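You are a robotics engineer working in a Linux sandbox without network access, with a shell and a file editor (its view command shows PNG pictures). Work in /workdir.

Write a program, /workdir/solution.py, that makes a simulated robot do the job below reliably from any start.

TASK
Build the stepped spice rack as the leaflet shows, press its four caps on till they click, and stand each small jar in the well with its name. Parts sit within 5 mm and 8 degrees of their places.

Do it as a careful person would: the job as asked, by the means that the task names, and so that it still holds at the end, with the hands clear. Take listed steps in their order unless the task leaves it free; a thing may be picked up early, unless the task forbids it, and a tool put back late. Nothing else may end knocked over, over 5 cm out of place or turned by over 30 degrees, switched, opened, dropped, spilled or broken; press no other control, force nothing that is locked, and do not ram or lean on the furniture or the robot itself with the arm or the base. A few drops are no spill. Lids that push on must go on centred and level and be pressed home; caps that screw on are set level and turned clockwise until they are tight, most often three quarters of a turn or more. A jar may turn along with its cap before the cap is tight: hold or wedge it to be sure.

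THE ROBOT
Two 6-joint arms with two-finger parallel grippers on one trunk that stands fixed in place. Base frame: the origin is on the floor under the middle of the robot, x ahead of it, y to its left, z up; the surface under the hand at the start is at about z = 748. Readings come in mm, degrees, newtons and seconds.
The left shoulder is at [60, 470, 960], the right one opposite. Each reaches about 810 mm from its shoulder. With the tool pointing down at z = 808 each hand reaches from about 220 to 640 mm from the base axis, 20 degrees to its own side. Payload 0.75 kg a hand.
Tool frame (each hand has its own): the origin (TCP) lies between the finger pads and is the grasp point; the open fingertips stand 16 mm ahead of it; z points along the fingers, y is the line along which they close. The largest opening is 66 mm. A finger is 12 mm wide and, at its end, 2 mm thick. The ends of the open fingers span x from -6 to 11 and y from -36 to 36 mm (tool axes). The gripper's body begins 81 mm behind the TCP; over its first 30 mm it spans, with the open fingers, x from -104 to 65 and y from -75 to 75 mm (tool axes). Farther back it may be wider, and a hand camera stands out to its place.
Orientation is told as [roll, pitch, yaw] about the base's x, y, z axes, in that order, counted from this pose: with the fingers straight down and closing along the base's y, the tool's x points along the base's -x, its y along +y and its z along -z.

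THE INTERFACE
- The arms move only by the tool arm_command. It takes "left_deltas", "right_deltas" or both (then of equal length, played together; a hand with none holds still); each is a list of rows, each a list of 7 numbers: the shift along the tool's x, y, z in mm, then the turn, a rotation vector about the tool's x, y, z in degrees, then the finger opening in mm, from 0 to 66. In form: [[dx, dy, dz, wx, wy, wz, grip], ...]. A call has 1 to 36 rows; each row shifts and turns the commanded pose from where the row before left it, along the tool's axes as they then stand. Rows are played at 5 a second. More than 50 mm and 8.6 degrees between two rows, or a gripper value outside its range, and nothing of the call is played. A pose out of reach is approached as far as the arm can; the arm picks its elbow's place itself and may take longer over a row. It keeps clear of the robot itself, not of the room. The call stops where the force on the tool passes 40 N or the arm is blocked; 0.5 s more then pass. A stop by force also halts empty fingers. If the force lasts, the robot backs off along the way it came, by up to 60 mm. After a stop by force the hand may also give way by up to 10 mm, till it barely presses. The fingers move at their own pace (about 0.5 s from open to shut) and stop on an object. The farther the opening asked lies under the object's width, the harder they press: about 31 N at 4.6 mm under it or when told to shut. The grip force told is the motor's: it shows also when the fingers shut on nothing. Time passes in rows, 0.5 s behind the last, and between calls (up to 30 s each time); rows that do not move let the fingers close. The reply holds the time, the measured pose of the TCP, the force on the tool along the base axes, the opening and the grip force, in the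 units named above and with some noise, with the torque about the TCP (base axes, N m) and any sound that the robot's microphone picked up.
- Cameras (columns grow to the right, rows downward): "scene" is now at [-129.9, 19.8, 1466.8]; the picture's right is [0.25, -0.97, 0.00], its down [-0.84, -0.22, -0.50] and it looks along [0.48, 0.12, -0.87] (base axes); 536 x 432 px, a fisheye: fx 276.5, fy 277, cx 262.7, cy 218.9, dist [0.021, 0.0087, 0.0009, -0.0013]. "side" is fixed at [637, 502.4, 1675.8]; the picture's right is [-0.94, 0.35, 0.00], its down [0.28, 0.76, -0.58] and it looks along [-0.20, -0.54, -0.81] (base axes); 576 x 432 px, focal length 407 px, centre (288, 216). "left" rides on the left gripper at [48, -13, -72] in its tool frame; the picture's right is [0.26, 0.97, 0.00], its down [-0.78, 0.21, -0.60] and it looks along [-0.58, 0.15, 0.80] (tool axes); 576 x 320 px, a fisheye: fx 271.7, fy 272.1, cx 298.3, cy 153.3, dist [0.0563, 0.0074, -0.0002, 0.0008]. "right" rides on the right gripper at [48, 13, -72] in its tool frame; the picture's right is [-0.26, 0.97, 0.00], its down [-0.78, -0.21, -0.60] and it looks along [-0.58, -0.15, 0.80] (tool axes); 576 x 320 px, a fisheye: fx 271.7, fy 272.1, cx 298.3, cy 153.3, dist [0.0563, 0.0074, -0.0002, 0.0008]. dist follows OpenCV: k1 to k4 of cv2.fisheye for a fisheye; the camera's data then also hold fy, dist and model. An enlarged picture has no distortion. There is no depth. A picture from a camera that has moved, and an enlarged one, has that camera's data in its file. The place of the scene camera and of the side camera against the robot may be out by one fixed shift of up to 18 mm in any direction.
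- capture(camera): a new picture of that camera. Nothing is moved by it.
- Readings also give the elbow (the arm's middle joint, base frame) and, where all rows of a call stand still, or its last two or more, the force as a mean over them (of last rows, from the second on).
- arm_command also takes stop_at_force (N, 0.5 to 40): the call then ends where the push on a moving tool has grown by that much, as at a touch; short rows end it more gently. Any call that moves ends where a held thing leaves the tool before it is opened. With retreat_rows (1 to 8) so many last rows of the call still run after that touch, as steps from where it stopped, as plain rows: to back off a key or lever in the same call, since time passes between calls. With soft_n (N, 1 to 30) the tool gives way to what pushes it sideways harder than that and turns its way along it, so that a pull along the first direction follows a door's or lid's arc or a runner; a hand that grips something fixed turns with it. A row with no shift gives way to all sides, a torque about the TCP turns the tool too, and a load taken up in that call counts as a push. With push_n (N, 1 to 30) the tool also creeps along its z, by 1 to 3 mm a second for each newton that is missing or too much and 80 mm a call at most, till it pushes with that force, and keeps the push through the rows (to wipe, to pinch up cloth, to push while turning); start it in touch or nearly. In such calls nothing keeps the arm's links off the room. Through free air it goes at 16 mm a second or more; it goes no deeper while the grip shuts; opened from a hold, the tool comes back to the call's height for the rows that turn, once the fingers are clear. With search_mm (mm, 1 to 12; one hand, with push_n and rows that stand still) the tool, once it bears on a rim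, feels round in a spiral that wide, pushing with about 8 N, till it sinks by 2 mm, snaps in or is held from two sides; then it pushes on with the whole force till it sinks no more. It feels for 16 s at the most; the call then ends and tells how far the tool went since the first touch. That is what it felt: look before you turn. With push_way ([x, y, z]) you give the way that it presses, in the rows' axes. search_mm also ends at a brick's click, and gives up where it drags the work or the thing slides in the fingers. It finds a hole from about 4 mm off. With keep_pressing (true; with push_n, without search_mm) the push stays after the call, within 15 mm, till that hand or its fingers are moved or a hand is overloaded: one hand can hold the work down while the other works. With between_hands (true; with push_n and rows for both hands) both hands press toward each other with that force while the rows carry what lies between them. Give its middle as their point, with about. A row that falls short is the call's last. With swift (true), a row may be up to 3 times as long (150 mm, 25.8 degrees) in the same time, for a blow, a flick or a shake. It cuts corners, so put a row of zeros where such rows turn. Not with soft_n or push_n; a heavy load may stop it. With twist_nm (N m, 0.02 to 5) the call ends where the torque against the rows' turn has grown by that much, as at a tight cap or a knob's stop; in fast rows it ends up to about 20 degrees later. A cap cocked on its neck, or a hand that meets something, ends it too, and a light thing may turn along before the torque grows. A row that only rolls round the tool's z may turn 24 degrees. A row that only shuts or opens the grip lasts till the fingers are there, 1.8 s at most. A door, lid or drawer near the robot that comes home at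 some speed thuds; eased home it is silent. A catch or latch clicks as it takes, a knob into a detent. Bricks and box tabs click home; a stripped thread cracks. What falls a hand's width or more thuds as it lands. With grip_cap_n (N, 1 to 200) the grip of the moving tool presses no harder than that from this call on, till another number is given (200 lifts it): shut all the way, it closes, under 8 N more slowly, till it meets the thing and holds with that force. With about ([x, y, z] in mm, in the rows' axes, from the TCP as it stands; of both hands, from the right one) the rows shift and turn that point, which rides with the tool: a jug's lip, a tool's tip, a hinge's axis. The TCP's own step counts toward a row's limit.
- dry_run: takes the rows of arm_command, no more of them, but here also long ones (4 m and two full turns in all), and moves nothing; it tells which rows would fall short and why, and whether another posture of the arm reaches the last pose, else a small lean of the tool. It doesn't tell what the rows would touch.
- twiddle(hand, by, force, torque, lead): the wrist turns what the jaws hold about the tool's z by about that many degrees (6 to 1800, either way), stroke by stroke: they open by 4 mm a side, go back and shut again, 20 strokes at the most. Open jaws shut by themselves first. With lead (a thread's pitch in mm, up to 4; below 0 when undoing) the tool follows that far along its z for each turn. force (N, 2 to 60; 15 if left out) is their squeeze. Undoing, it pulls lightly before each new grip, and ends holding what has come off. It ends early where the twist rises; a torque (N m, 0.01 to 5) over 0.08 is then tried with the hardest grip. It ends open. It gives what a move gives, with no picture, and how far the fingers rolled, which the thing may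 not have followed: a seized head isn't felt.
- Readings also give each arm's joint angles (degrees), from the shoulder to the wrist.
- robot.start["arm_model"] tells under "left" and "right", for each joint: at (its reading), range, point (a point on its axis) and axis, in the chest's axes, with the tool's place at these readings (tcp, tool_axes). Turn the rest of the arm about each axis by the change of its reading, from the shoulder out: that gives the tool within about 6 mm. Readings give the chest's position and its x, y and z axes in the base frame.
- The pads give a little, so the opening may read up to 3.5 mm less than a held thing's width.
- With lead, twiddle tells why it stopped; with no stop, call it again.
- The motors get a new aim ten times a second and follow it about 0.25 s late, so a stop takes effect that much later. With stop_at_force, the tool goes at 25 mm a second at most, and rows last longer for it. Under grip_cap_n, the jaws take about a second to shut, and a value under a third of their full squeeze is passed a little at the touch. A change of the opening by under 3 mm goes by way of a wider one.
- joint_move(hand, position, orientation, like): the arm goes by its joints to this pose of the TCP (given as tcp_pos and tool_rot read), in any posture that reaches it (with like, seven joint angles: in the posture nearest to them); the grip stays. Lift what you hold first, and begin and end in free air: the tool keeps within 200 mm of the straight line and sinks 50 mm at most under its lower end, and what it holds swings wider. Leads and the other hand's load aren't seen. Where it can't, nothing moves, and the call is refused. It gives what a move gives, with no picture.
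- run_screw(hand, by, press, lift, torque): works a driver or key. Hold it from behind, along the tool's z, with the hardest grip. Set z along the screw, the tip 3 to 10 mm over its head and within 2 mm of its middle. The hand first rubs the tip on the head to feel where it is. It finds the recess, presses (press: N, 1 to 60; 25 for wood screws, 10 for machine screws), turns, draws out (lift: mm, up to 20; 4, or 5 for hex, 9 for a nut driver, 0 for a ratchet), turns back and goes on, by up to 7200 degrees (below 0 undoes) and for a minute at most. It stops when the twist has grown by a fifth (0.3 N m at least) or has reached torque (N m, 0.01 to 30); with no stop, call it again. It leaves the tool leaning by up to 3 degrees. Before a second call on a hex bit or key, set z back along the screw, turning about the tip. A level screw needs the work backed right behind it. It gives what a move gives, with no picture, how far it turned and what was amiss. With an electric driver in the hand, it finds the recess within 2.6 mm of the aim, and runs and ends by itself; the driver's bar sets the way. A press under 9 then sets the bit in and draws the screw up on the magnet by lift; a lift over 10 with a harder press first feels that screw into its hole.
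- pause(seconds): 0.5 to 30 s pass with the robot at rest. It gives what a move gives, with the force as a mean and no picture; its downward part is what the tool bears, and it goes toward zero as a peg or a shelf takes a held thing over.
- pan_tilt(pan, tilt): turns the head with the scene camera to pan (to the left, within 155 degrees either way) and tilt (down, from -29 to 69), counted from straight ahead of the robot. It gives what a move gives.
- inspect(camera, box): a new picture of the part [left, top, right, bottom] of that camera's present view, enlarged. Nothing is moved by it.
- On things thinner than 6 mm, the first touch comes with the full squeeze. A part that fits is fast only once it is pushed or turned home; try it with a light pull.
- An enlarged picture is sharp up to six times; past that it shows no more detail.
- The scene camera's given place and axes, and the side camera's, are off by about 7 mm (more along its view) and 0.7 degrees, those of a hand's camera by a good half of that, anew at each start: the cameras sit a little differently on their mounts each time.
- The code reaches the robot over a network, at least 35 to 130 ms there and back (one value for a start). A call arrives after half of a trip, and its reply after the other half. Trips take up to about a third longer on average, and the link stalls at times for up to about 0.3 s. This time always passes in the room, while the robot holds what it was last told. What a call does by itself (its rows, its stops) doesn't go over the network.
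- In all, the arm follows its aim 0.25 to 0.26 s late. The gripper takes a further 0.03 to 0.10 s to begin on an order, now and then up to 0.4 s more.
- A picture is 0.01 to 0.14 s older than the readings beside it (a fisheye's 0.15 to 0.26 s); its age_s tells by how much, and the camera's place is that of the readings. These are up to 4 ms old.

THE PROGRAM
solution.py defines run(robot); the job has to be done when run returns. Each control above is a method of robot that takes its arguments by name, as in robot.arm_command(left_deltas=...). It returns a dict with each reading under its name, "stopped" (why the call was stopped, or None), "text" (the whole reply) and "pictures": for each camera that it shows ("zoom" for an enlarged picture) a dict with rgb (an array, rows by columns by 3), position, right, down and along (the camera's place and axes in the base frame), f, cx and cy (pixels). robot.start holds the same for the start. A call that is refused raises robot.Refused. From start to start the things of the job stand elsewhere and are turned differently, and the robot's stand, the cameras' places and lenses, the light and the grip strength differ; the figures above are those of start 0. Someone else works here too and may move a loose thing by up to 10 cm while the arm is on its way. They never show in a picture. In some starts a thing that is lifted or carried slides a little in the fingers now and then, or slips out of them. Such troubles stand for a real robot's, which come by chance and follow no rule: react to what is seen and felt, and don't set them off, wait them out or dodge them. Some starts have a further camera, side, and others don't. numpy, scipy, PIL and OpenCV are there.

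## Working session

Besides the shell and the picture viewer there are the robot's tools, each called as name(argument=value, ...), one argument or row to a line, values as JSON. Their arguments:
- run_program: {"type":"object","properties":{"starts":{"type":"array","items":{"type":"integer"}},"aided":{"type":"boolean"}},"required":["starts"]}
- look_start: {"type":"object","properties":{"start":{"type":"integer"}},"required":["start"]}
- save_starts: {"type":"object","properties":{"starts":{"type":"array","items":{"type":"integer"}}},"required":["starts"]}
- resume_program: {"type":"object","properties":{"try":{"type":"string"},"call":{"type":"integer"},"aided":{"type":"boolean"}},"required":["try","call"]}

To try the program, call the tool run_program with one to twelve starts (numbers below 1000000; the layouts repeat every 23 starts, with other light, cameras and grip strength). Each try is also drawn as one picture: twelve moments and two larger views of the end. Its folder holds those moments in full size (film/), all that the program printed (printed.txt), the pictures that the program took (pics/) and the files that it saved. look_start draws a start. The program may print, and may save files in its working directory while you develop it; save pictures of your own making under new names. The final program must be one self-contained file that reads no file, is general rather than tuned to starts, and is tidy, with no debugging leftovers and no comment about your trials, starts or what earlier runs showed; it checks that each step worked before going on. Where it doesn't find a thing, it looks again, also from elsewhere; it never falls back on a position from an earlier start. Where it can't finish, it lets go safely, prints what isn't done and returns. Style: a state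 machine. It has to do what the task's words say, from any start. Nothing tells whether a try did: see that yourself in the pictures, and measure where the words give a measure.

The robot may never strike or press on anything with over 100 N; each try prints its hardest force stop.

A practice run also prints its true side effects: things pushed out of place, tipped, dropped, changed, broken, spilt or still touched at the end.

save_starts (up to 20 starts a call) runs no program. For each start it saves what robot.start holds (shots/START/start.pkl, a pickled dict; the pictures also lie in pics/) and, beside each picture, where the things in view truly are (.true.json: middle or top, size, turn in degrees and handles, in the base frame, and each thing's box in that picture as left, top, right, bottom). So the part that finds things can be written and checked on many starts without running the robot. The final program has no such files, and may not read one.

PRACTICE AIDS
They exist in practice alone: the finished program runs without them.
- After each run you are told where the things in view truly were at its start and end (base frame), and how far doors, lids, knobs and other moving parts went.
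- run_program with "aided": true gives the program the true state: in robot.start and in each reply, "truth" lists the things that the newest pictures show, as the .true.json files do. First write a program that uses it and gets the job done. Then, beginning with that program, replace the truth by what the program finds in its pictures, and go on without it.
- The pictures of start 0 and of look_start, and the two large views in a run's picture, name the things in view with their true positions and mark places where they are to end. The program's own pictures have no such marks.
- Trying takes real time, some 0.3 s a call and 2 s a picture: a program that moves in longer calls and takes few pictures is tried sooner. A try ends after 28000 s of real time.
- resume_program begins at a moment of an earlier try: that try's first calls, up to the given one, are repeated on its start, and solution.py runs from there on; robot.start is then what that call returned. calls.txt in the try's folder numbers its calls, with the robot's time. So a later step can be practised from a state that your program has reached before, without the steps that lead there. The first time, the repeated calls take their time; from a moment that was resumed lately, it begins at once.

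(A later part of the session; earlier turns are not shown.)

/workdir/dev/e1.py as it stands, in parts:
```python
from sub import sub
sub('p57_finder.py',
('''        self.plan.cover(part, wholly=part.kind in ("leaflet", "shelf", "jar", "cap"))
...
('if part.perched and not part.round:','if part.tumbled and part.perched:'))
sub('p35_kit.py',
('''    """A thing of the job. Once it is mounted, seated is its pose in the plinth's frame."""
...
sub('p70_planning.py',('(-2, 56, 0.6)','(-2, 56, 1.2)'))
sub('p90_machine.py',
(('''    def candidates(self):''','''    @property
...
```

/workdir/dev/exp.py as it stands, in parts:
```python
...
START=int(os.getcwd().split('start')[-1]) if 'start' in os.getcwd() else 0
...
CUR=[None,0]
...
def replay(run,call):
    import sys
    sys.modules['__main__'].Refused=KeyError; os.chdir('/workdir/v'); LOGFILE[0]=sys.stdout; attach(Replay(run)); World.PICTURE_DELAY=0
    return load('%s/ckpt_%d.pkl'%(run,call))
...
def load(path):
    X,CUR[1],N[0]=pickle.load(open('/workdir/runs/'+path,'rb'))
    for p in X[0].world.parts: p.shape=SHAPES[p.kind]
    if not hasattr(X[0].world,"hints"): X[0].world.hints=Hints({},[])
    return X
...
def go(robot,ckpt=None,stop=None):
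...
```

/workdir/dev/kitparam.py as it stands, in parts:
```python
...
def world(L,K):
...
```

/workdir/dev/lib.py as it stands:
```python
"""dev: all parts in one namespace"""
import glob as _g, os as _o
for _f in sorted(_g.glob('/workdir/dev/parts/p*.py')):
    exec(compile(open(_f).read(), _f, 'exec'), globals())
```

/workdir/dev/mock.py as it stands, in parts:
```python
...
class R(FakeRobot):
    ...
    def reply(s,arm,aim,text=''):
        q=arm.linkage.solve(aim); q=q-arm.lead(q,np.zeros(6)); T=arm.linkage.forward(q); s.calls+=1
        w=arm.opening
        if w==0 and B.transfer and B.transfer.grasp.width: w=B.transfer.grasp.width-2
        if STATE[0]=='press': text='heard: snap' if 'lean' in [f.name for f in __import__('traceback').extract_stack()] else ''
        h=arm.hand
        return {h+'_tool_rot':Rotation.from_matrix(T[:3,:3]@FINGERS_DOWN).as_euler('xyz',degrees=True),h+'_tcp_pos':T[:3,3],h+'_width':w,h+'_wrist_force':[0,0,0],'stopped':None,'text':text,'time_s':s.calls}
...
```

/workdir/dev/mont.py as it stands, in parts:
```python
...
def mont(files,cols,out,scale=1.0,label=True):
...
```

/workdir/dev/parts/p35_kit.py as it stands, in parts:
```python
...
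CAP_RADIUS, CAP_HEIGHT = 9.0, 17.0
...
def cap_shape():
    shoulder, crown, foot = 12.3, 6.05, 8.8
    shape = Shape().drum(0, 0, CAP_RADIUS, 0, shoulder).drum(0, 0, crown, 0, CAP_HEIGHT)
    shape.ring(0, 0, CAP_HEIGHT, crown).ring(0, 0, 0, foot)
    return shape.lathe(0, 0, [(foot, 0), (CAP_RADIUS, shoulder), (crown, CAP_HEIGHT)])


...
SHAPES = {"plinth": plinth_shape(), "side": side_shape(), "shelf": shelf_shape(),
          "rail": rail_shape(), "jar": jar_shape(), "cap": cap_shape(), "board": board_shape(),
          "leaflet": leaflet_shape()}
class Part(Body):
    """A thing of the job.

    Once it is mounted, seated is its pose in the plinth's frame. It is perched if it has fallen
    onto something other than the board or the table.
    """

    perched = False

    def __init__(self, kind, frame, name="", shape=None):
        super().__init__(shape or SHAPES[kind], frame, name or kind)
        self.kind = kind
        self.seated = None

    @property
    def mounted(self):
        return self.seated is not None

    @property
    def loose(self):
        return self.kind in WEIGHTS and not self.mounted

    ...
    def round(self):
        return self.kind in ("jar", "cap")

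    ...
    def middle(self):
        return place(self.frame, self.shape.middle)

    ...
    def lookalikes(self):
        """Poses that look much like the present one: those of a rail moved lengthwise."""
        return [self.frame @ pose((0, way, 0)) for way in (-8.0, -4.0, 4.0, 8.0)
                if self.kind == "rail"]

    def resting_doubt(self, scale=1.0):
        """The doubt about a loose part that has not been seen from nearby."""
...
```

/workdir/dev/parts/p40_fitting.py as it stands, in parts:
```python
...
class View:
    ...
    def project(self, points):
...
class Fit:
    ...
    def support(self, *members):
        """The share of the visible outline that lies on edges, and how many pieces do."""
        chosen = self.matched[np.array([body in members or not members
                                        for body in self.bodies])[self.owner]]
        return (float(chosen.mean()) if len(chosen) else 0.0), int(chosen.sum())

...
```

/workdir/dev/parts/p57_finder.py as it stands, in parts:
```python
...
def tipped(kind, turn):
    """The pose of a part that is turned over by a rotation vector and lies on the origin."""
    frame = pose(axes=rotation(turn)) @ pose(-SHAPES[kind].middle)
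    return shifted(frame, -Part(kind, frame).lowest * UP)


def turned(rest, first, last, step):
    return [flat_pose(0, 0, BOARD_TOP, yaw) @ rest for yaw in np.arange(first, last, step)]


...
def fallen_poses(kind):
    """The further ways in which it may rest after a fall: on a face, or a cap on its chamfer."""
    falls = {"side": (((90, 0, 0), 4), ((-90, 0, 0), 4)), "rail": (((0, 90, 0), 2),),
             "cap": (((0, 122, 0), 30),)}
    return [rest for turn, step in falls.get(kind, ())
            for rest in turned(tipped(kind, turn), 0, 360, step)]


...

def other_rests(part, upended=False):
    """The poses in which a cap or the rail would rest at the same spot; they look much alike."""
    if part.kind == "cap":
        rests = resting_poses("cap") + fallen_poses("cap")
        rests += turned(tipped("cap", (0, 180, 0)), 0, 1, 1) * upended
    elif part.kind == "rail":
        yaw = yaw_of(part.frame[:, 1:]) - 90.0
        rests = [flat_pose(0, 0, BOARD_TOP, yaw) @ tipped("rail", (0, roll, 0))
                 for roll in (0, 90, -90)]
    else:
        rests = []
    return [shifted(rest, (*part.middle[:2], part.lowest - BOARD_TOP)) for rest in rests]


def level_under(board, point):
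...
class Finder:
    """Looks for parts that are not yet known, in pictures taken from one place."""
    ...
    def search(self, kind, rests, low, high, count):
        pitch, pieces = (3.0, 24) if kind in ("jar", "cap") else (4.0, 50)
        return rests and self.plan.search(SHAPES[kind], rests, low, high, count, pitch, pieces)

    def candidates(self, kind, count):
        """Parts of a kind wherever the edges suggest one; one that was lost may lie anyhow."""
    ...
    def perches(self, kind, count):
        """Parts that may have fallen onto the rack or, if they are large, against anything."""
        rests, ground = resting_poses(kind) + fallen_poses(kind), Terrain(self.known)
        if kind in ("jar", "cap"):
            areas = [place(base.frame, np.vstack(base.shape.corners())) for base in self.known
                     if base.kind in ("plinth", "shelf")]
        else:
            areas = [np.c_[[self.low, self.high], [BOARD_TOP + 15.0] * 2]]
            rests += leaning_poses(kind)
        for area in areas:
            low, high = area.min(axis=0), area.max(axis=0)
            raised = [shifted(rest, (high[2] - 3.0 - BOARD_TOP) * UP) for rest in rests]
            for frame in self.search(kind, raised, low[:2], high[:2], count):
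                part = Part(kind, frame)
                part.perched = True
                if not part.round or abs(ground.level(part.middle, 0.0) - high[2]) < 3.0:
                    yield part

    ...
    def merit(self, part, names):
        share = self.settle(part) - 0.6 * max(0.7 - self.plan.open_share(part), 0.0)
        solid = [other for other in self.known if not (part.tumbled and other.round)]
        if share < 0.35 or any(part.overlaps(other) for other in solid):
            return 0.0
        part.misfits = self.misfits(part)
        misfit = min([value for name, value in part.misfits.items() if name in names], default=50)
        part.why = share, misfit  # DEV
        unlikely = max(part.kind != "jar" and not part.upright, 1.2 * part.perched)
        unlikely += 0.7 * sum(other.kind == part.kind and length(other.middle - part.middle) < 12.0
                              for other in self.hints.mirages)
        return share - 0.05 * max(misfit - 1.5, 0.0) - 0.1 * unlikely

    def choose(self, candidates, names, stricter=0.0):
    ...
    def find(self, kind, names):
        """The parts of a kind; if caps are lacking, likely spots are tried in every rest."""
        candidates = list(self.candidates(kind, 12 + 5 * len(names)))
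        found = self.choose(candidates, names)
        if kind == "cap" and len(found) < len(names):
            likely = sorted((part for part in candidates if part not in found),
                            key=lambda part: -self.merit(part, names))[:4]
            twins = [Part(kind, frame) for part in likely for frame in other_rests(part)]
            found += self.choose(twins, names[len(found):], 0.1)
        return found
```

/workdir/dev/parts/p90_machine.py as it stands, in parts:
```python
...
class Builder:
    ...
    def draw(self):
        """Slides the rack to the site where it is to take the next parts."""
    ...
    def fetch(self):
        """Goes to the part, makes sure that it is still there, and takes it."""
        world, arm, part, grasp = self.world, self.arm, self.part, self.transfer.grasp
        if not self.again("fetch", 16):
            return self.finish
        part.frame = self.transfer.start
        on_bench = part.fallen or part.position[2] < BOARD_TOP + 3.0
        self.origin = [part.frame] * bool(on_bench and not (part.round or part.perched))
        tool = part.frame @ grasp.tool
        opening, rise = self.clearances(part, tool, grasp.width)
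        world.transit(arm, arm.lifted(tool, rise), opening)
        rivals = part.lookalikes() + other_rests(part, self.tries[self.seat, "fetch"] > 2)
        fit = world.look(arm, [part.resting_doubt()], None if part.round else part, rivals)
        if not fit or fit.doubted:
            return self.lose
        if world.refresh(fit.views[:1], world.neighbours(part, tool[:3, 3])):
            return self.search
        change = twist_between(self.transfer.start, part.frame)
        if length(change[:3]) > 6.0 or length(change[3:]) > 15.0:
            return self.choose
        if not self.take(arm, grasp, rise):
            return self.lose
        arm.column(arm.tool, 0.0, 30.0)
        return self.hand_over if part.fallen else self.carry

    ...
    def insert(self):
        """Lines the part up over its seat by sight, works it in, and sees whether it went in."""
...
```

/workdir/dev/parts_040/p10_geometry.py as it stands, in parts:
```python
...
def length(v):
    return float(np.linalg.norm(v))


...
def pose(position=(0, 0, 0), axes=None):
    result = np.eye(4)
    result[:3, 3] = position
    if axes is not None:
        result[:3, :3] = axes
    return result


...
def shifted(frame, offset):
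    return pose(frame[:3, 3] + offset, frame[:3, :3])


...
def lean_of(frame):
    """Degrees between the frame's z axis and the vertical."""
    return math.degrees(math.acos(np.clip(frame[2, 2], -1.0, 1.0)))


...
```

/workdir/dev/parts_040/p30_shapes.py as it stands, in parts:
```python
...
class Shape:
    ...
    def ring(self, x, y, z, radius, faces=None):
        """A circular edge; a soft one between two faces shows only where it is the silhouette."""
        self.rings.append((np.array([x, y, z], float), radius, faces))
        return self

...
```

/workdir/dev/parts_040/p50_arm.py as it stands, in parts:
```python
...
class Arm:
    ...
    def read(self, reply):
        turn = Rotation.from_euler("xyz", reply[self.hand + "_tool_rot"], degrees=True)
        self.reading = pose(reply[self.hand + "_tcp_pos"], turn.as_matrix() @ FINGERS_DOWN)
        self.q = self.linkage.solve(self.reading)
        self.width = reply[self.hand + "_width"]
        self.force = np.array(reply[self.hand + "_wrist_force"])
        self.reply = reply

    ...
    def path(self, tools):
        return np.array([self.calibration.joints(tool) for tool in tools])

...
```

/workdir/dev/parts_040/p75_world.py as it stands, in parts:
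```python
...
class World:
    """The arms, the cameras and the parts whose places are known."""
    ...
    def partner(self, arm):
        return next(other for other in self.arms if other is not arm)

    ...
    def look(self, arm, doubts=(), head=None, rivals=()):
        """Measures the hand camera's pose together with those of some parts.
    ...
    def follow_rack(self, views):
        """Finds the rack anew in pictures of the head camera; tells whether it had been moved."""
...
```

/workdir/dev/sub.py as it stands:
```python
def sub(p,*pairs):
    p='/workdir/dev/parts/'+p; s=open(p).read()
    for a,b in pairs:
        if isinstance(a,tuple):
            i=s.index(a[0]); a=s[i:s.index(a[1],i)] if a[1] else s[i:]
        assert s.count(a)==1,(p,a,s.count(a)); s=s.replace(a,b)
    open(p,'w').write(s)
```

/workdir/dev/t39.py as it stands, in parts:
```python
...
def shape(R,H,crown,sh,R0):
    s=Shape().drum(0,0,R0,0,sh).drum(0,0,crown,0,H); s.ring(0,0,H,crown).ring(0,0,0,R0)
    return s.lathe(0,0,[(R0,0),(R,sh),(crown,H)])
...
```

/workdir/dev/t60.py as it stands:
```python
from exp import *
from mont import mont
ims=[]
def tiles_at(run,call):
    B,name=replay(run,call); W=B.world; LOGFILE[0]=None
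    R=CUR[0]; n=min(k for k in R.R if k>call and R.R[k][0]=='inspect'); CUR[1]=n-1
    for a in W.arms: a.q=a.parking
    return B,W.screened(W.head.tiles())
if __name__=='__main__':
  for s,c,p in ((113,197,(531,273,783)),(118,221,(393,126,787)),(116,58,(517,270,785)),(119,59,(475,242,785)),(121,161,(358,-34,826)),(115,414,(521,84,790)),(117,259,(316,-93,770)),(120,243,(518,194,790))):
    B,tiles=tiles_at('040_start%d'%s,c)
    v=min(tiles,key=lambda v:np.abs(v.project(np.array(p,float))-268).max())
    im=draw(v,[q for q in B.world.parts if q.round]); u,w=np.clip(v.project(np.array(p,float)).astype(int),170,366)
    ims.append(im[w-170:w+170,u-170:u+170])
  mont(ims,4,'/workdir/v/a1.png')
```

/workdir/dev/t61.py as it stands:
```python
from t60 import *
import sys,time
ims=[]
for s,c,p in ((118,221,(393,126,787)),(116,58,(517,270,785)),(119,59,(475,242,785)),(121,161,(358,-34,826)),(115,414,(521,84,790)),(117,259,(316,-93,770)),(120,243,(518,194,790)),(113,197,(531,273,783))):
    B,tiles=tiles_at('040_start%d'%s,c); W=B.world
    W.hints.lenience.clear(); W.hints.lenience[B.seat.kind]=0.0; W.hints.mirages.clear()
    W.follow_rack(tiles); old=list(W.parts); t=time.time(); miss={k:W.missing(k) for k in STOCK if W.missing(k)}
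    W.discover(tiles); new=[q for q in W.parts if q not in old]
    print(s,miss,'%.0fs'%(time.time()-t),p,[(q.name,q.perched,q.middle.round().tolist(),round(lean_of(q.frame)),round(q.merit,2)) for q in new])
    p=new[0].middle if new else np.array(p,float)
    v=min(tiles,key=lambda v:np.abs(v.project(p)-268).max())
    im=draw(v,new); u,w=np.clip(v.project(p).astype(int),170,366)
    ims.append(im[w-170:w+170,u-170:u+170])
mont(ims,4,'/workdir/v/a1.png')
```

View /workdir/v/a1.png

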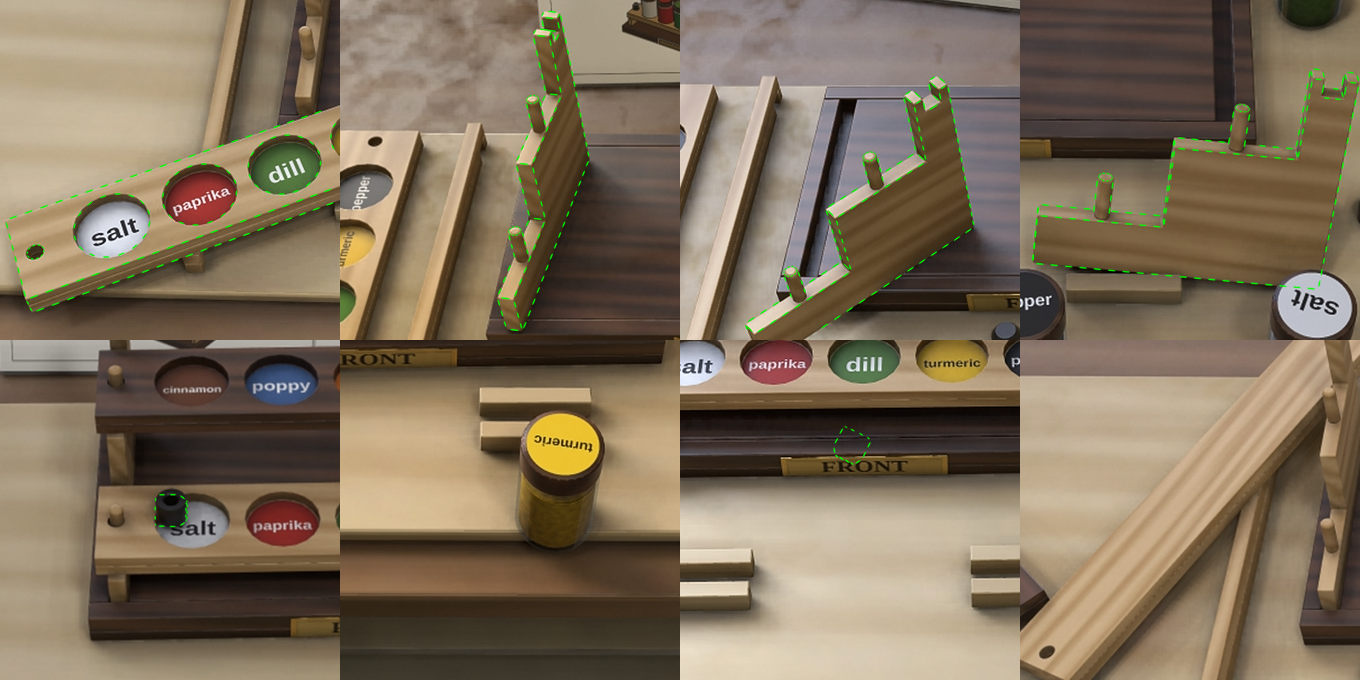

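```bash
cd /workdir/dev; cat > e2.py <<'EOF'
from sub import sub
sub('p35_kit.py',
('''    shape.ring(0, 0, CAP_HEIGHT, crown).ring(0, 0, 0, foot)
''','''    shape.ring(0, 0, CAP_HEIGHT, crown).ring(0, 0, 0, foot).ring(0, 0, 0, bore)
'''),
('''    shoulder, crown, foot = 12.3, 6.05, 8.8
''','''    shoulder, crown, foot, bore = 12.3, 6.05, 8.8, 4.5
'''),
('''    perched = False

    def __init__(self, kind, frame, name="", shape=None):
        super().__init__(shape or SHAPES[kind], frame, name or kind)
        self.kind = kind
''','''    def __init__(self, kind, frame, name="", shape=None, perched=False):
        super().__init__(shape or SHAPES[kind], frame, name or kind)
        self.kind, self.perched = kind, perched
'''))
sub('p57_finder.py',
('''                part = Part(kind, frame)
                part.perched = True
''','''                part = Part(kind, frame, perched=True)
'''),
('''            twins = [Part(kind, frame) for part in likely for frame in other_rests(part)]
''','''            twins = [Part(kind, frame, perched=part.perched)
                     for part in likely for frame in other_rests(part)]
'''),
('''max(part.kind != "jar" and not part.upright, 1.2 * part.perched)''','''(part.kind != "jar" and not part.upright) + 1.2 * part.perched'''),
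('''        rests += turned(tipped("cap", (0, 180, 0)), 0, 1, 1) * upended
''',''),
('def other_rests(part, upended=False):','def other_rests(part):'),
('''"cap": (((0, 122, 0), 30),)}''','''"cap": (((0, 122, 0), 30), ((0, 180, 0), 360))}'''),
('''on a face, or a cap on its chamfer."""''','''on a face, a cap also on its chamfer."""'''))
sub('p90_machine.py',('other_rests(part, self.tries[self.seat, "fetch"] > 2)','other_rests(part)'))
EOF
python e2.py
sed -i 's/    for p in X\[0\].world.parts: p.shape=SHAPES\[p.kind\]/    for p in X[0].world.parts: p.shape=SHAPES[p.kind]\n    Part.perched=False/' exp.py
cat > t62.py <<'EOF'
"""fetch looks of caps and rails in old runs: does a rival rest win?"""
from exp import *
import re,sys,glob
World.shown=lambda s,f:None
for run in sys.argv[1:]:
    L=open('/workdir/runs/%s/log.txt'%run,errors='ignore').read()
    for m in re.finditer(r'\[choose call (\d+)[^\n]*\n(?:[^\[][^\n]*\n)*?STEP ([^\n]*?) cost [^\n]*?\[\(\'(\w+)\'[^\n]*\n\[fetch',L):
        call,words,hand=int(m[1]),m[2],m[3]
        if 'cap' not in words and 'rail' not in words: continue
        B,name=replay(run,call); LOGFILE[0]=None; W=B.world; R=CUR[0]
        arm=[a for a in W.arms if a.hand==hand][0]
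        n=min(k for k in R.R if k>call and R.R[k][0]=='capture'); CUR[1]=n-1
        last=max(k for k in R.R if k<n and hand+'_width' in R.R[k][1]); arm.reply=R.R[last][1]
        tcp=np.array(arm.reply[hand+'_tcp_pos']); W.partner(arm).q=W.partner(arm).parking
        part=min((p for p in W.loose() if p.kind in words),key=lambda p:length((p.middle-tcp)[:2]))
        was=part.frame
        fit=W.look(arm,[part.resting_doubt()],None if part.round else part,part.lookalikes()+other_rests(part))
        print(run[-3:],call,part.kind,'lean %.0f -> %.0f'%(lean_of(was),lean_of(part.frame)),fit and '%.2f %d m%.2f'%(*fit.support(part),fit.merit(fit.unknowns[0])),'DOUBT' if not fit or fit.doubted else '','CHANGED' if abs(lean_of(was)-lean_of(part.frame))>20 else '')
EOF
(python t62.py 038_start104 038_start113 038_start114 038_start115 038_start116 038_start117 > ../v/o1.txt 2>&1 &  python t62.py 038_start118 038_start119 038_start120 038_start121 038_start130 033_start102 033_start103 > ../v/o2.txt 2>&1; wait); cat ../v/o1.txt ../v/o2.txt | wc -l; cat ../v/o1.txt ../v/o2.txt | grep -v "lean 0 -> 0 [01].[0-9]* [0-9]* m1.[0-9]*  $"
```

```text
92
113 165 cap lean 0 -> 122 0.44 14 m0.57 DOUBT CHANGED
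113 277 cap lean 90 -> 90 0.79 31 m1.11  
113 279 cap lean 90 -> 90 0.77 30 m1.05  
113 282 cap lean 90 -> 90 0.79 31 m1.10  
113 285 cap lean 90 -> 90 0.82 32 m1.09  
113 287 cap lean 90 -> 90 0.79 31 m1.11  
113 300 cap lean 90 -> 90 1.00 20 m1.45  
114 300 rail lean 0 -> 1 0.91 81 m1.33  
115 281 rail lean 1 -> 0 0.82 73 m1.14  
118 208 cap lean 0 -> 90 0.67 18 m0.64 DOUBT CHANGED
118 286 rail lean 0 -> 1 0.96 75 m1.42  
130 208 cap lean 0 -> 0 None DOUBT 
130 349 rail lean 0 -> 0 0.80 37 m0.99  
103 275 rail lean 0 -> 1 0.97 60 m1.38  
```

```bash
cd /workdir/dev; awk '/choose call 277/,/choose call 300/' ../runs/038_start113/log.txt | cut -c1-190 | head -50; sed -i 's/^for s,c,p in (\(.*\)):$/for s,c,p in [e for e in (\1) if str(e[0]) in sys.argv[1:]]:/' t61.py; python t61.py 115 117 120
```

```text
[choose call 277 t 543 cpu 86 real 791]
STEP right cap of the dark shelf cost 18.3 [('right', 552.0, -545.0), ('right', 553.0, -115.0)] grasp [-14.   0.   6.] tilt 60
[fetch call 277 t 543 cpu 88 real 793]
      own 1.18 0.83 24 w0.58
      rival 1.24 0.90 26 w0.75 [0.1, -0.1, 0.0, -15.0, -0.7, 2.3]
   look 70 sup 0.86 30 | cap 0.86 25 w0.68 (0.1 0 0 0 0 0.4) | cam (-0.1 0.8 1.5 0.3 -0.1 0.1)
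[choose call 279 t 549 cpu 88 real 798]
STEP right cap of the dark shelf cost 18.4 [('right', 552.0, -545.0), ('right', 553.0, -115.0)] grasp [-14.   0.   6.] tilt 60
[fetch call 279 t 549 cpu 90 real 800]
      own 1.14 0.77 23 w0.61
      rival 1.18 0.86 25 w0.71 [-0.2, 0.0, 0.3, -15.0, -1.2, -1.3]
      rival 1.04 0.80 20 w0.56 [13.6, 1.0, -0.1, 1.8, -23.2, 176.9]
   look 71 sup 0.89 32 | cap 0.90 26 w0.74 (0 0 0 0 0 0.4) | cam (-0.2 -0.1 0.2 0.1 0.1 -0.1)
[choose call 282 t 554 cpu 91 real 804]
STEP right cap of the dark shelf cost 18.4 [('right', 552.0, -545.0), ('right', 553.0, -115.0)] grasp [-14.   0.   6.] tilt 60
[fetch call 282 t 554 cpu 92 real 806]
      own 1.09 0.76 22 w0.52
      rival 1.23 0.90 26 w0.74 [-0.3, -0.0, 0.5, -15.0, -0.9, 0.0]
      rival 1.04 0.80 20 w0.56 [13.3, 1.1, 0.3, -1.8, 23.2, -176.9]
   look 72 sup 0.89 32 | cap 0.90 26 w0.74 (0 0 -0.1 0 0 0.3) | cam (-0.2 -0.1 0.3 0.1 0.1 -0.1)
[choose call 285 t 560 cpu 93 real 811]
STEP right cap of the dark shelf cost 18.3 [('right', 552.0, -545.0), ('right', 553.0, -115.0)] grasp [-14.   0.   6.] tilt 60
[fetch call 285 t 560 cpu 95 real 813]
      own 1.16 0.79 23 w0.60
      rival 1.34 0.97 28 w0.81 [-0.5, -0.0, 0.5, -15.0, -0.9, -0.4]
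   look 73 sup 0.92 34 | cap 0.97 28 w0.81 (0 0 -0.1 0 0 0.4) | cam (-0.3 -0.2 0.4 0.1 0.1 -0.1)
[choose call 287 t 565 cpu 95 real 817]
STEP right cap of the dark shelf cost 18.3 [('right', 552.0, -545.0), ('right', 553.0, -115.0)] grasp [-14.   0.   6.] tilt 60
[fetch call 287 t 565 cpu 97 real 819]
      own 1.11 0.76 22 w0.57
      rival 1.05 0.79 23 w0.58 [0.1, -0.1, 0.1, -15.0, -0.7, 1.8]
      rival 0.95 0.75 18 w0.47 [13.8, 0.3, -0.2, 0.3, -23.2, 176.5]
   look 74 sup 0.78 28 | cap 0.76 22 w0.57 (-0.2 -0.4 0.1 0 0 -1.9) | cam (0.1 0.2 -0.2 0 0 -0.1)
   look 75 sup 0.74 23 | cap 0.64 14 w0.54 (-0.5 0 -0.2 0 0 -0.2) | cam (-0.2 0.3 -0.8 -0.2 0.1 0)
  before closing [-1.89  0.32  0.36  0.25 -0.16 -0.01]
  width 17.1
[carry call 294 t 576 cpu 97 real 827]
   look 76 sup 1.00 24 | cap 1.00 17 w1.00 (0.6 -0.3 0.7 -1.5 0 0.6) | cam (0.5 -1.1 -0.5 -0.1 -0.1 0.2)
   look 77 sup 0.94 32 | cap 0.93 26 w0.78 (-0.4 0.2 -0.9 0 0 1.5) | cam (0.1 0 0.7 0 0 0)
[choose call 300 t 586 cpu 97 real 840]
115 {'cap': ['cap']} 3s (521, 84, 790) [('cap', False, [412.0, -131.0, 769.0], 90, np.float64(0.52))]
117 {'cap': ['cap']} 6s (316, -93, 770) []
120 {'cap': ['cap']} 6s (518, 194, 790) []
```

```bash
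cd /workdir/dev; python - <<'EOF'
from sub import sub
sub('p57_finder.py',
('''    return [shifted(rest, (*part.middle[:2], part.lowest - BOARD_TOP)) for rest in rests]
''','''    return [shifted(rest, (*part.middle[:2], part.lowest - BOARD_TOP)) for rest in rests
            if rest[:3, 2] @ part.frame[:3, 2] < 0.97]
'''),
('"""The poses in which a cap or the rail would rest at the same spot; they look much alike."""','"""The other ways in which a cap or the rail may rest at its spot; they look much alike."""'))
EOF
cat > t63.py <<'EOF'
from t60 import *
import sys,time
ims=[]
for s,c,p in ((115,414,(524,53,815)),(120,243,(518,194,790))):
    B,tiles=tiles_at('040_start%d'%s,c); W=B.world
    W.hints.lenience.clear(); W.hints.lenience['cap']=0.0; W.hints.mirages.clear()
    W.follow_rack(tiles); F=Finder(tiles,W.parts,W.hints)
    C=list(F.candidates('cap',17)); R=sorted([(F.merit(q,['cap']),q) for q in C],key=lambda e:-e[0])
    near=[e for e in R if length(e[1].middle-p)<25]
    for m,q in R[:3]+near[:3]:
        print(s,'%.2f'%m,q.perched,q.middle.round(),round(lean_of(q.frame)),np.round(getattr(q,'why',0),2))
    for m,q in (R[:2]+near[:2]+[(0,Part('cap',pose(p)))]*2)[:4]:
        v=min(tiles,key=lambda v:np.abs(v.project(q.middle)-268).max())
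        im=draw(v,[q]); u,w=np.clip(v.project(q.middle).astype(int),60,476)
        ims.append(cv2.resize(im[w-60:w+60,u-60:u+60],None,fx=2.5,fy=2.5))
mont(ims,4,'/workdir/v/a1.png')
EOF
python t63.py
```

```text
115 0.52 False [ 412. -131.  769.] 90 [0.75 4.07]
115 0.43 False [377. 503. 756.] 0 [0.66 6.07]
115 0.39 False [411.   6. 770.] 122 [0.85 8.61]
115 0.19 True [515.  53. 819.] 122 [0.41 0.18]
115 0.17 True [532.  54. 819.] 122 [0.67 7.11]
120 0.44 True [468.  53. 788.] 122 [0.66 1.15]
120 0.39 False [ 545. -394.  757.] 90 [0.74 6.67]
120 0.30 False [378. -23. 770.] 122 [0.83 9.99]
```

View /workdir/v/a1.png

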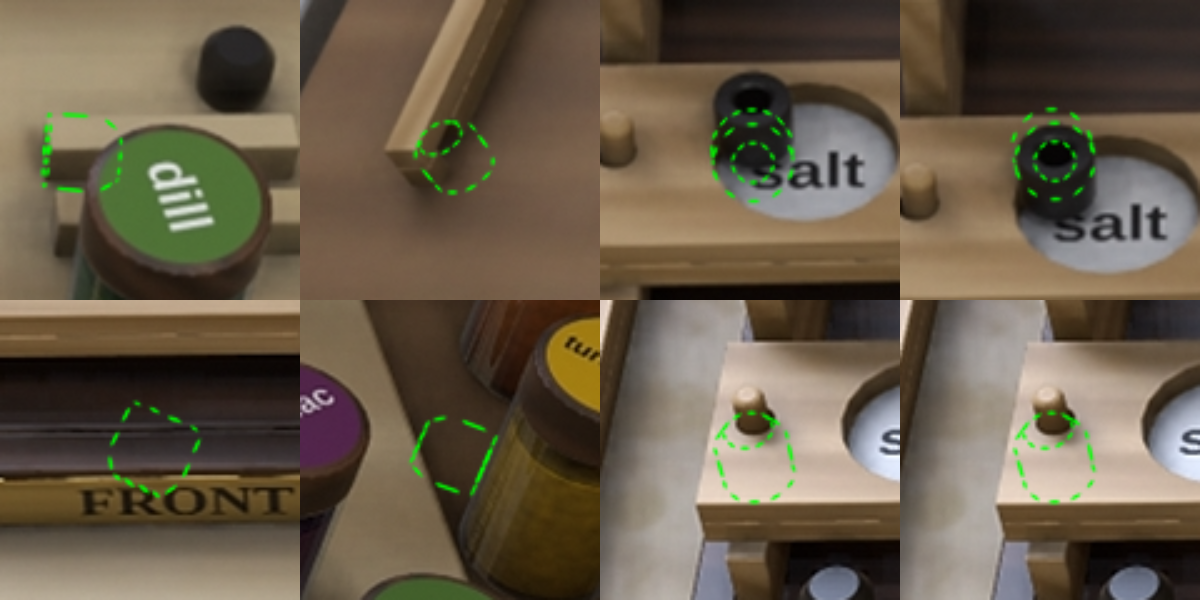

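```bash
cd /workdir/dev; cat > t64.py <<'EOF'
from exp import *
import glob
V=[]
for run in sorted(glob.glob('/workdir/runs/03[38]_start*')):
    c=sorted(glob.glob(run+'/ckpt_*.pkl'),key=lambda p:int(p.split('_')[-1][:-4]))
    try: B,name=pickle.load(open(c[0],'rb'))[0]
    except Exception as e: print(run,e); continue
    V+=[(*p.why,lean_of(p.frame)) for p in B.world.parts if p.kind=='cap' and hasattr(p,'why')]
V=np.array(V); print(len(V)); print(np.sort(V[:,1])[::-1][:16].round(1)); print(np.sort(V[:,0])[:12].round(2)); print(V[V[:,2]>30].round(2))
EOF
python t64.py
```

```text
/workdir/runs/033_start102 Can't get attribute 'Refused' on <module '__main__' from '/workdir/dev/t64.py'>
/workdir/runs/033_start103 Can't get attribute 'Refused' on <module '__main__' from '/workdir/dev/t64.py'>
/workdir/runs/033_start105 Can't get attribute 'Refused' on <module '__main__' from '/workdir/dev/t64.py'>
/workdir/runs/033_start106 Can't get attribute 'Refused' on <module '__main__' from '/workdir/dev/t64.py'>
/workdir/runs/033_start107 Can't get attribute 'Refused' on <module '__main__' from '/workdir/dev/t64.py'>
/workdir/runs/033_start108 Can't get attribute 'Refused' on <module '__main__' from '/workdir/dev/t64.py'>
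/workdir/runs/033_start109 Can't get attribute 'Refused' on <module '__main__' from '/workdir/dev/t64.py'>
/workdir/runs/033_start110 Can't get attribute 'Refused' on <module '__main__' from '/workdir/dev/t64.py'>
/workdir/runs/033_start111 Can't get attribute 'Refused' on <module '__main__' from '/workdir/dev/t64.py'>
/workdir/runs/033_start112 Can't get attribute 'Refused' on <module '__main__' from '/workdir/dev/t64.py'>
/workdir/runs/038_start104 Can't get attribute 'Refused' on <module '__main__' from '/workdir/dev/t64.py'>
/workdir/runs/038_start113 Can't get attribute 'Refused' on <module '__main__' from '/workdir/dev/t64.py'>
/workdir/runs/038_start114 Can't get attribute 'Refused' on <module '__main__' from '/workdir/dev/t64.py'>
/workdir/runs/038_start115 Can't get attribute 'Refused' on <module '__main__' from '/workdir/dev/t64.py'>
/workdir/runs/038_start116 Can't get attribute 'Refused' on <module '__main__' from '/workdir/dev/t64.py'>
/workdir/runs/038_start117 Can't get attribute 'Refused' on <module '__main__' from '/workdir/dev/t64.py'>
/workdir/runs/038_start118 Can't get attribute 'Refused' on <module '__main__' from '/workdir/dev/t64.py'>
/workdir/runs/038_start119 Can't get attribute 'Refused' on <module '__main__' from '/workdir/dev/t64.py'>
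/workdir/runs/038_start120 Can't get attribute 'Refused' on <module '__main__' from '/workdir/dev/t64.py'>
/workdir/runs/038_start121 Can't get attribute 'Refused' on <module '__main__' from '/workdir/dev/t64.py'>
/workdir/runs/038_start122 Can't get attribute 'Refused' on <module '__main__' from '/workdir/dev/t64.py'>
/workdir/runs/038_start130 Can't get attribute 'Refused' on <module '__main__' from '/workdir/dev/t64.py'>
0Traceback (most recent call last):
  File "/workdir/dev/t64.py", line 9, in <module>
    V=np.array(V); print(len(V)); print(np.sort(V[:,1])[::-1][:16].round(1)); print(np.sort(V[:,0])[:12].round(2)); print(V[V[:,2]>30].round(2))
                                                ~^^^^^
IndexError: too many indices for array: array is 1-dimensional, but 2 were indexed
```

```bash
cd /workdir/dev; sed -i 's/^import glob$/import glob; Refused=KeyError/' t64.py; python t64.py 2>&1 | tail -12
```

```text
87
[6.7 4.8 4.  2.9 2.7 2.5 2.5 2.1 1.9 1.9 1.9 1.2 1.1 1.  0.8 0.8]
[0.6  0.76 0.78 0.79 0.79 0.8  0.8  0.81 0.82 0.82 0.82 0.82]
[[ 0.86  0.7  90.  ]]
```

```bash
cd /workdir/dev; python - <<'EOF'
from sub import sub
sub('p57_finder.py',
('''        pitch, pieces = (3.0, 24) if kind in ("jar", "cap") else (4.0, 50)
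        return rests and self.plan.search(SHAPES[kind], rests, low, high, count, pitch, pieces)
''','''        """Likely poses; the rests of a lost cap look so alike that each is searched by itself."""
        pitch, pieces = (3.0, 24) if kind in ("jar", "cap") else (4.0, 50)
        apart = kind == "cap" and kind in self.hints.lenience
        for _, group in itertools.groupby(rests, lambda rest: apart and round(lean_of(rest))):
            yield from self.plan.search(SHAPES[kind], list(group), low, high, count, pitch, pieces)
'''),
('''        return share - 0.05 * max(misfit - 1.5, 0.0) - 0.1 * unlikely
''','''        return share - (0.1 if unlikely else 0.05) * max(misfit - 1.5, 0.0) - 0.1 * unlikely
'''),
('+ 1.2 * part.perched','+ 1.0 * part.perched'))
EOF
sed -i 's/(518,194,790)/(476,188,789)/' t63.py; python t63.py
```

```text
115 0.61 True [524.  53. 818.] 180 [0.81 0.  ]
115 0.43 False [377. 503. 756.] 0 [0.66 6.07]
115 0.39 False [ 412. -131.  769.] 90 [0.75 4.07]
115 0.61 True [524.  53. 818.] 180 [0.81 0.  ]
115 0.32 True [527.  54. 818.] 0 [0.42 0.  ]
115 0.29 True [516.  53. 819.] 90 [0.49 0.02]
120 0.70 True [476. 169. 787.] 0 [0.8  1.07]
120 0.46 True [468.  53. 788.] 122 [0.66 1.15]
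120 0.32 True [507. -62. 819.] 90 [0.52 0.67]
120 0.70 True [476. 169. 787.] 0 [0.8  1.07]
120 0.23 True [474. 171. 787.] 90 [0.43 0.85]
120 0.00 True [470. 208. 787.] 90 0
```

View /workdir/v/a1.png

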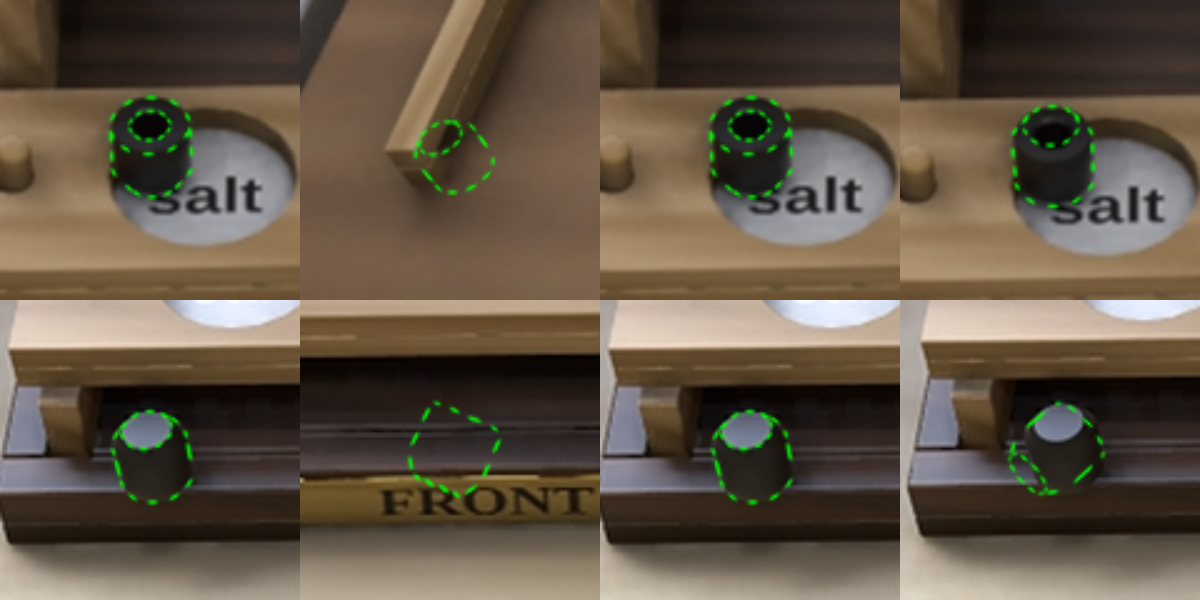

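```bash
cd /workdir/dev; python - <<'EOF'
s=open('t61.py').read()
s=s.replace("    p=new[0].middle if new","""    if new:
        B.tries.clear(); LOGFILE[0]=sys.stdout; t=time.time(); st=B.choose
        for k in range(6):
            st=st(); print('   ->',st.__name__,'%.0fs'%(time.time()-t))
            if st.__name__ not in ('choose','make_way'): break
    p=new[0].middle if new""")
open('t61.py','w').write(s)
EOF
python t61.py 115 120 118 > ../v/o1.txt 2>&1 & python t61.py 116 119 121 > ../v/o2.txt 2>&1; wait; cat ../v/o1.txt ../v/o2.txt | cut -c1-220
```

```text
118 {'shelf': ['light shelf']} 23s (393, 126, 787) [('light shelf', False, [384.0, 147.0, 786.0], 1, 0.96)]
STEP light shelf cost 6.6 [('left', 461.0, -5.0)] grasp [-0. 41. 20.] tilt 20
   -> fetch 0s
115 {'cap': ['cap']} 4s (521, 84, 790) [('cap', True, [524.0, 53.0, 818.0], 180, 0.61)]
STEP left cap of the light shelf cost 16.7 [('left', 496.0, 297.0), ('left', 522.0, 84.0)] grasp [-11.   0.  -1.] tilt 60
   -> fetch 3s
120 {'cap': ['cap']} 5s (518, 194, 790) [('cap', True, [476.0, 169.0, 787.0], 0, 0.7)]
STEP left cap of the light shelf cost 9.2 [('left', 515.0, 191.0)] grasp [-4.  0. 22.] tilt 40
   -> fetch 0s
116 {'side': ['side'], 'cap': ['cap']} 29s (517, 270, 785) [('side', True, [523.0, 211.0, 842.0], 0, 0.79)]
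STEP left side cost 5.0 [('left', 533.0, 221.0)] grasp [20.  0. 58.] tilt 0
   -> fetch 0s
119 {'side': ['side']} 24s (475, 242, 785) [('side', True, [431.0, 209.0, 840.0], 0, 0.73)]
STEP left side cost 5.0 [('left', 514.0, 248.0)] grasp [20.  0. 58.] tilt 0
   -> fetch 0s
121 {'side': ['side']} 26s (358, -34, 826) [('side', True, [362.0, -25.0, 828.0], 22, 0.79)]
STEP right side cost 0.4 [('right', 339.0, -18.0)] grasp [ 64. -12. 107.] tilt 54
   -> fetch 0s
```

```bash
cd /workdir; cat > solution.py <<'EOF'
import sys,os; sys.path.insert(0,'/workdir/dev')
os.environ['OMP_NUM_THREADS']='1'
from exp import go,START
C={116:58,121:161,120:243,115:414,118:221}
S=[]
def stop(B,n):
    if not S: S.append(B.seat)
    return bool(S[0].part) or B.tries[S[0],'search']>3
def run(robot): go(robot,'040_start%d/ckpt_%d.pkl'%(START,C[START]),stop)
EOF
```

```text
(no output)
```

resume_program(
  try="040_start116",
  call=58,
)

```text
start 116: the program ran to its end; ended at 244 s after 32 calls; force stops 0; side effects: none; picture: runs/041_start116/film.png
truly, at the start (base frame, mm): spice rack plinth middle [514.0, 78.0, 770.0], turned -90.0 degrees; stepped side middle [349.0, 167.0, 822.0], turned -180.0 degrees; stepped side middle [350.0, -13.0, 822.0], turned -180.0 degrees; small salt jar middle [506.0, -382.0, 783.0], turned -123.0 degrees; small paprika jar middle [620.0, -225.0, 795.0], turned -132.0 degrees; small dill jar middle [455.0, -203.0, 795.0], turned 3.0 degrees; small turmeric jar middle [287.0, 65.0, 795.0], turned -44.0 degrees; small pepper jar middle [371.0, -305.0, 795.0], turned 55.0 degrees; light jar shelf middle [453.0, 348.0, 767.0], turned 0.0 degrees; small cinnamon jar middle [522.0, -140.0, 795.0], turned 112.0 degrees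; small poppy jar middle [516.0, -216.0, 795.0], turned -99.0 degrees; small curry jar middle [598.0, -308.0, 795.0], turned 105.0 degrees; small sumac jar middle [596.0, -381.0, 783.0], turned -46.0 degrees; small rose jar middle [370.0, -395.0, 783.0], turned -14.0 degrees; dark jar shelf middle [491.0, 481.0, 767.0], turned -11.0 degrees; notched rail middle [453.0, 281.0, 770.0], turned 0.0 degrees
truly, at the end (base frame, mm): spice rack plinth middle [514.0, 78.0, 770.0], turned -90.0 degrees; stepped side middle [513.0, 223.0, 830.0], turned -90.0 degrees; stepped side middle [350.0, -13.0, 822.0], turned -180.0 degrees; small salt jar middle [506.0, -382.0, 783.0], turned -123.0 degrees; small paprika jar middle [620.0, -225.0, 795.0], turned -132.0 degrees; small dill jar middle [455.0, -203.0, 795.0], turned 3.0 degrees; small turmeric jar middle [287.0, 65.0, 795.0], turned -44.0 degrees; small pepper jar middle [371.0, -305.0, 795.0], turned 55.0 degrees; light jar shelf middle [453.0, 348.0, 767.0], turned 0.0 degrees; small cinnamon jar middle [522.0, -140.0, 795.0], turned 112.0 degrees; small poppy jar middle [516.0, -216.0, 795.0], turned -99.0 degrees; small curry jar middle [598.0, -308.0, 795.0], turned 105.0 degrees; small sumac jar middle [596.0, -381.0, 783.0], turned -46.0 degrees; small rose jar middle [370.0, -395.0, 783.0], turned -14.0 degrees; dark jar shelf middle [491.0, 481.0, 767.0], turned -11.0 degrees; notched rail middle [453.0, 281.0, 770.0], turned 0.0 degrees
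```

resume_program(
  try="040_start121",
  call=161,
)

```text
start 121: the program ran to its end; ended at 504 s after 84 calls; force stops 0; side effects: none; picture: runs/042_start121/film.png
truly, at the start (base frame, mm): spice rack plinth middle [500.0, 90.0, 770.0], turned -90.0 degrees; stepped side middle [335.0, 180.0, 822.0], turned -180.0 degrees; stepped side middle [335.0, 0.0, 822.0], turned -180.0 degrees; small salt jar middle [278.0, -91.0, 795.0], turned 70.0 degrees; small paprika jar middle [348.0, -388.0, 768.0], turned -180.0 degrees; small dill jar middle [526.0, -109.0, 795.0], turned 169.0 degrees; small turmeric jar middle [433.0, -209.0, 795.0], turned -115.0 degrees; small pepper jar middle [277.0, 47.0, 795.0], turned -84.0 degrees; light jar shelf middle [440.0, 360.0, 767.0], turned 0.0 degrees; small cinnamon jar middle [535.0, -402.0, 768.0], turned -4.0 degrees; small poppy jar middle [678.0, -215.0, 768.0], turned -91.0 degrees; small curry jar middle [437.0, -384.0, 783.0], turned 68.0 degrees; small sumac jar middle [531.0, -198.0, 795.0], turned 129.0 degrees; small rose jar middle [646.0, -281.0, 783.0], turned -78.0 degrees; dark jar shelf middle [441.0, 497.0, 767.0], turned -3.0 degrees; notched rail middle [440.0, 293.0, 770.0], turned 0.0 degrees
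truly, at the end (base frame, mm): spice rack plinth middle [500.0, 90.0, 770.0], turned -90.0 degrees; stepped side middle [500.0, 235.0, 830.0], turned -90.0 degrees; stepped side middle [500.0, -55.0, 830.0], turned -90.0 degrees; small salt jar middle [278.0, -91.0, 795.0], turned 70.0 degrees; small paprika jar middle [348.0, -388.0, 768.0], turned -180.0 degrees; small dill jar middle [526.0, -109.0, 795.0], turned 169.0 degrees; small turmeric jar middle [433.0, -209.0, 795.0], turned -115.0 degrees; small pepper jar middle [277.0, 47.0, 795.0], turned -84.0 degrees; light jar shelf middle [440.0, 360.0, 767.0], turned 0.0 degrees; small cinnamon jar middle [535.0, -402.0, 768.0], turned -4.0 degrees; small poppy jar middle [678.0, -215.0, 768.0], turned -91.0 degrees; small curry jar middle [437.0, -384.0, 783.0], turned 68.0 degrees; small sumac jar middle [531.0, -198.0, 795.0], turned 129.0 degrees; small rose jar middle [646.0, -281.0, 783.0], turned -78.0 degrees; dark jar shelf middle [441.0, 497.0, 767.0], turned -3.0 degrees; notched rail middle [440.0, 293.0, 770.0], turned 0.0 degrees
```

resume_program(
  try="040_start115",
  call=414,
)

```text
start 115: the program ran to its end; ended at 899 s after 66 calls; force stops 0; side effects: none; picture: runs/043_start115/film.png
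truly, at the start (base frame, mm): spice rack plinth middle [550.0, -60.0, 770.0], turned -90.0 degrees; stepped side middle [385.0, 30.0, 822.0], turned 180.0 degrees; stepped side middle [385.0, -150.0, 822.0], turned 180.0 degrees; small salt jar middle [710.0, -348.0, 783.0], turned -72.0 degrees; small paprika jar middle [345.0, -324.0, 795.0], turned -6.0 degrees; small dill jar middle [337.0, -137.0, 795.0], turned -169.0 degrees; small turmeric jar middle [550.0, -280.0, 795.0], turned -81.0 degrees; small pepper jar middle [681.0, -483.0, 783.0], turned -95.0 degrees; light jar shelf middle [490.0, 210.0, 767.0], turned 0.0 degrees; small cinnamon jar middle [598.0, -538.0, 768.0], turned -180.0 degrees; small poppy jar middle [505.0, -534.0, 783.0], turned 42.0 degrees; small curry jar middle [472.0, -296.0, 795.0], turned -166.0 degrees; small sumac jar middle [326.0, -439.0, 795.0], turned 131.0 degrees; small rose jar middle [515.0, -393.0, 795.0], turned 163.0 degrees; dark jar shelf middle [537.0, 336.0, 767.0], turned -11.0 degrees; notched rail middle [490.0, 143.0, 770.0], turned 0.0 degrees
truly, at the end (base frame, mm): spice rack plinth middle [549.0, -59.0, 770.0], turned -89.0 degrees; stepped side middle [551.0, -204.0, 830.0], turned -89.0 degrees; stepped side middle [546.0, 86.0, 830.0], turned -89.0 degrees; small salt jar middle [710.0, -348.0, 783.0], turned -72.0 degrees; small paprika jar middle [345.0, -324.0, 795.0], turned -6.0 degrees; small dill jar middle [337.0, -137.0, 795.0], turned -169.0 degrees; small turmeric jar middle [550.0, -280.0, 795.0], turned -81.0 degrees; small pepper jar middle [681.0, -483.0, 783.0], turned -95.0 degrees; light jar shelf middle [506.0, -59.0, 805.0], turned -89.0 degrees; small cinnamon jar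 middle [598.0, -538.0, 768.0], turned -180.0 degrees; small poppy jar middle [505.0, -534.0, 783.0], turned 42.0 degrees; small curry jar middle [472.0, -296.0, 795.0], turned -166.0 degrees; small sumac jar middle [326.0, -439.0, 795.0], turned 131.0 degrees; small rose jar middle [515.0, -393.0, 795.0], turned 163.0 degrees; dark jar shelf middle [570.0, -59.0, 853.0], turned -89.0 degrees; notched rail middle [513.0, 513.0, 758.0], turned 0.0 degrees
```

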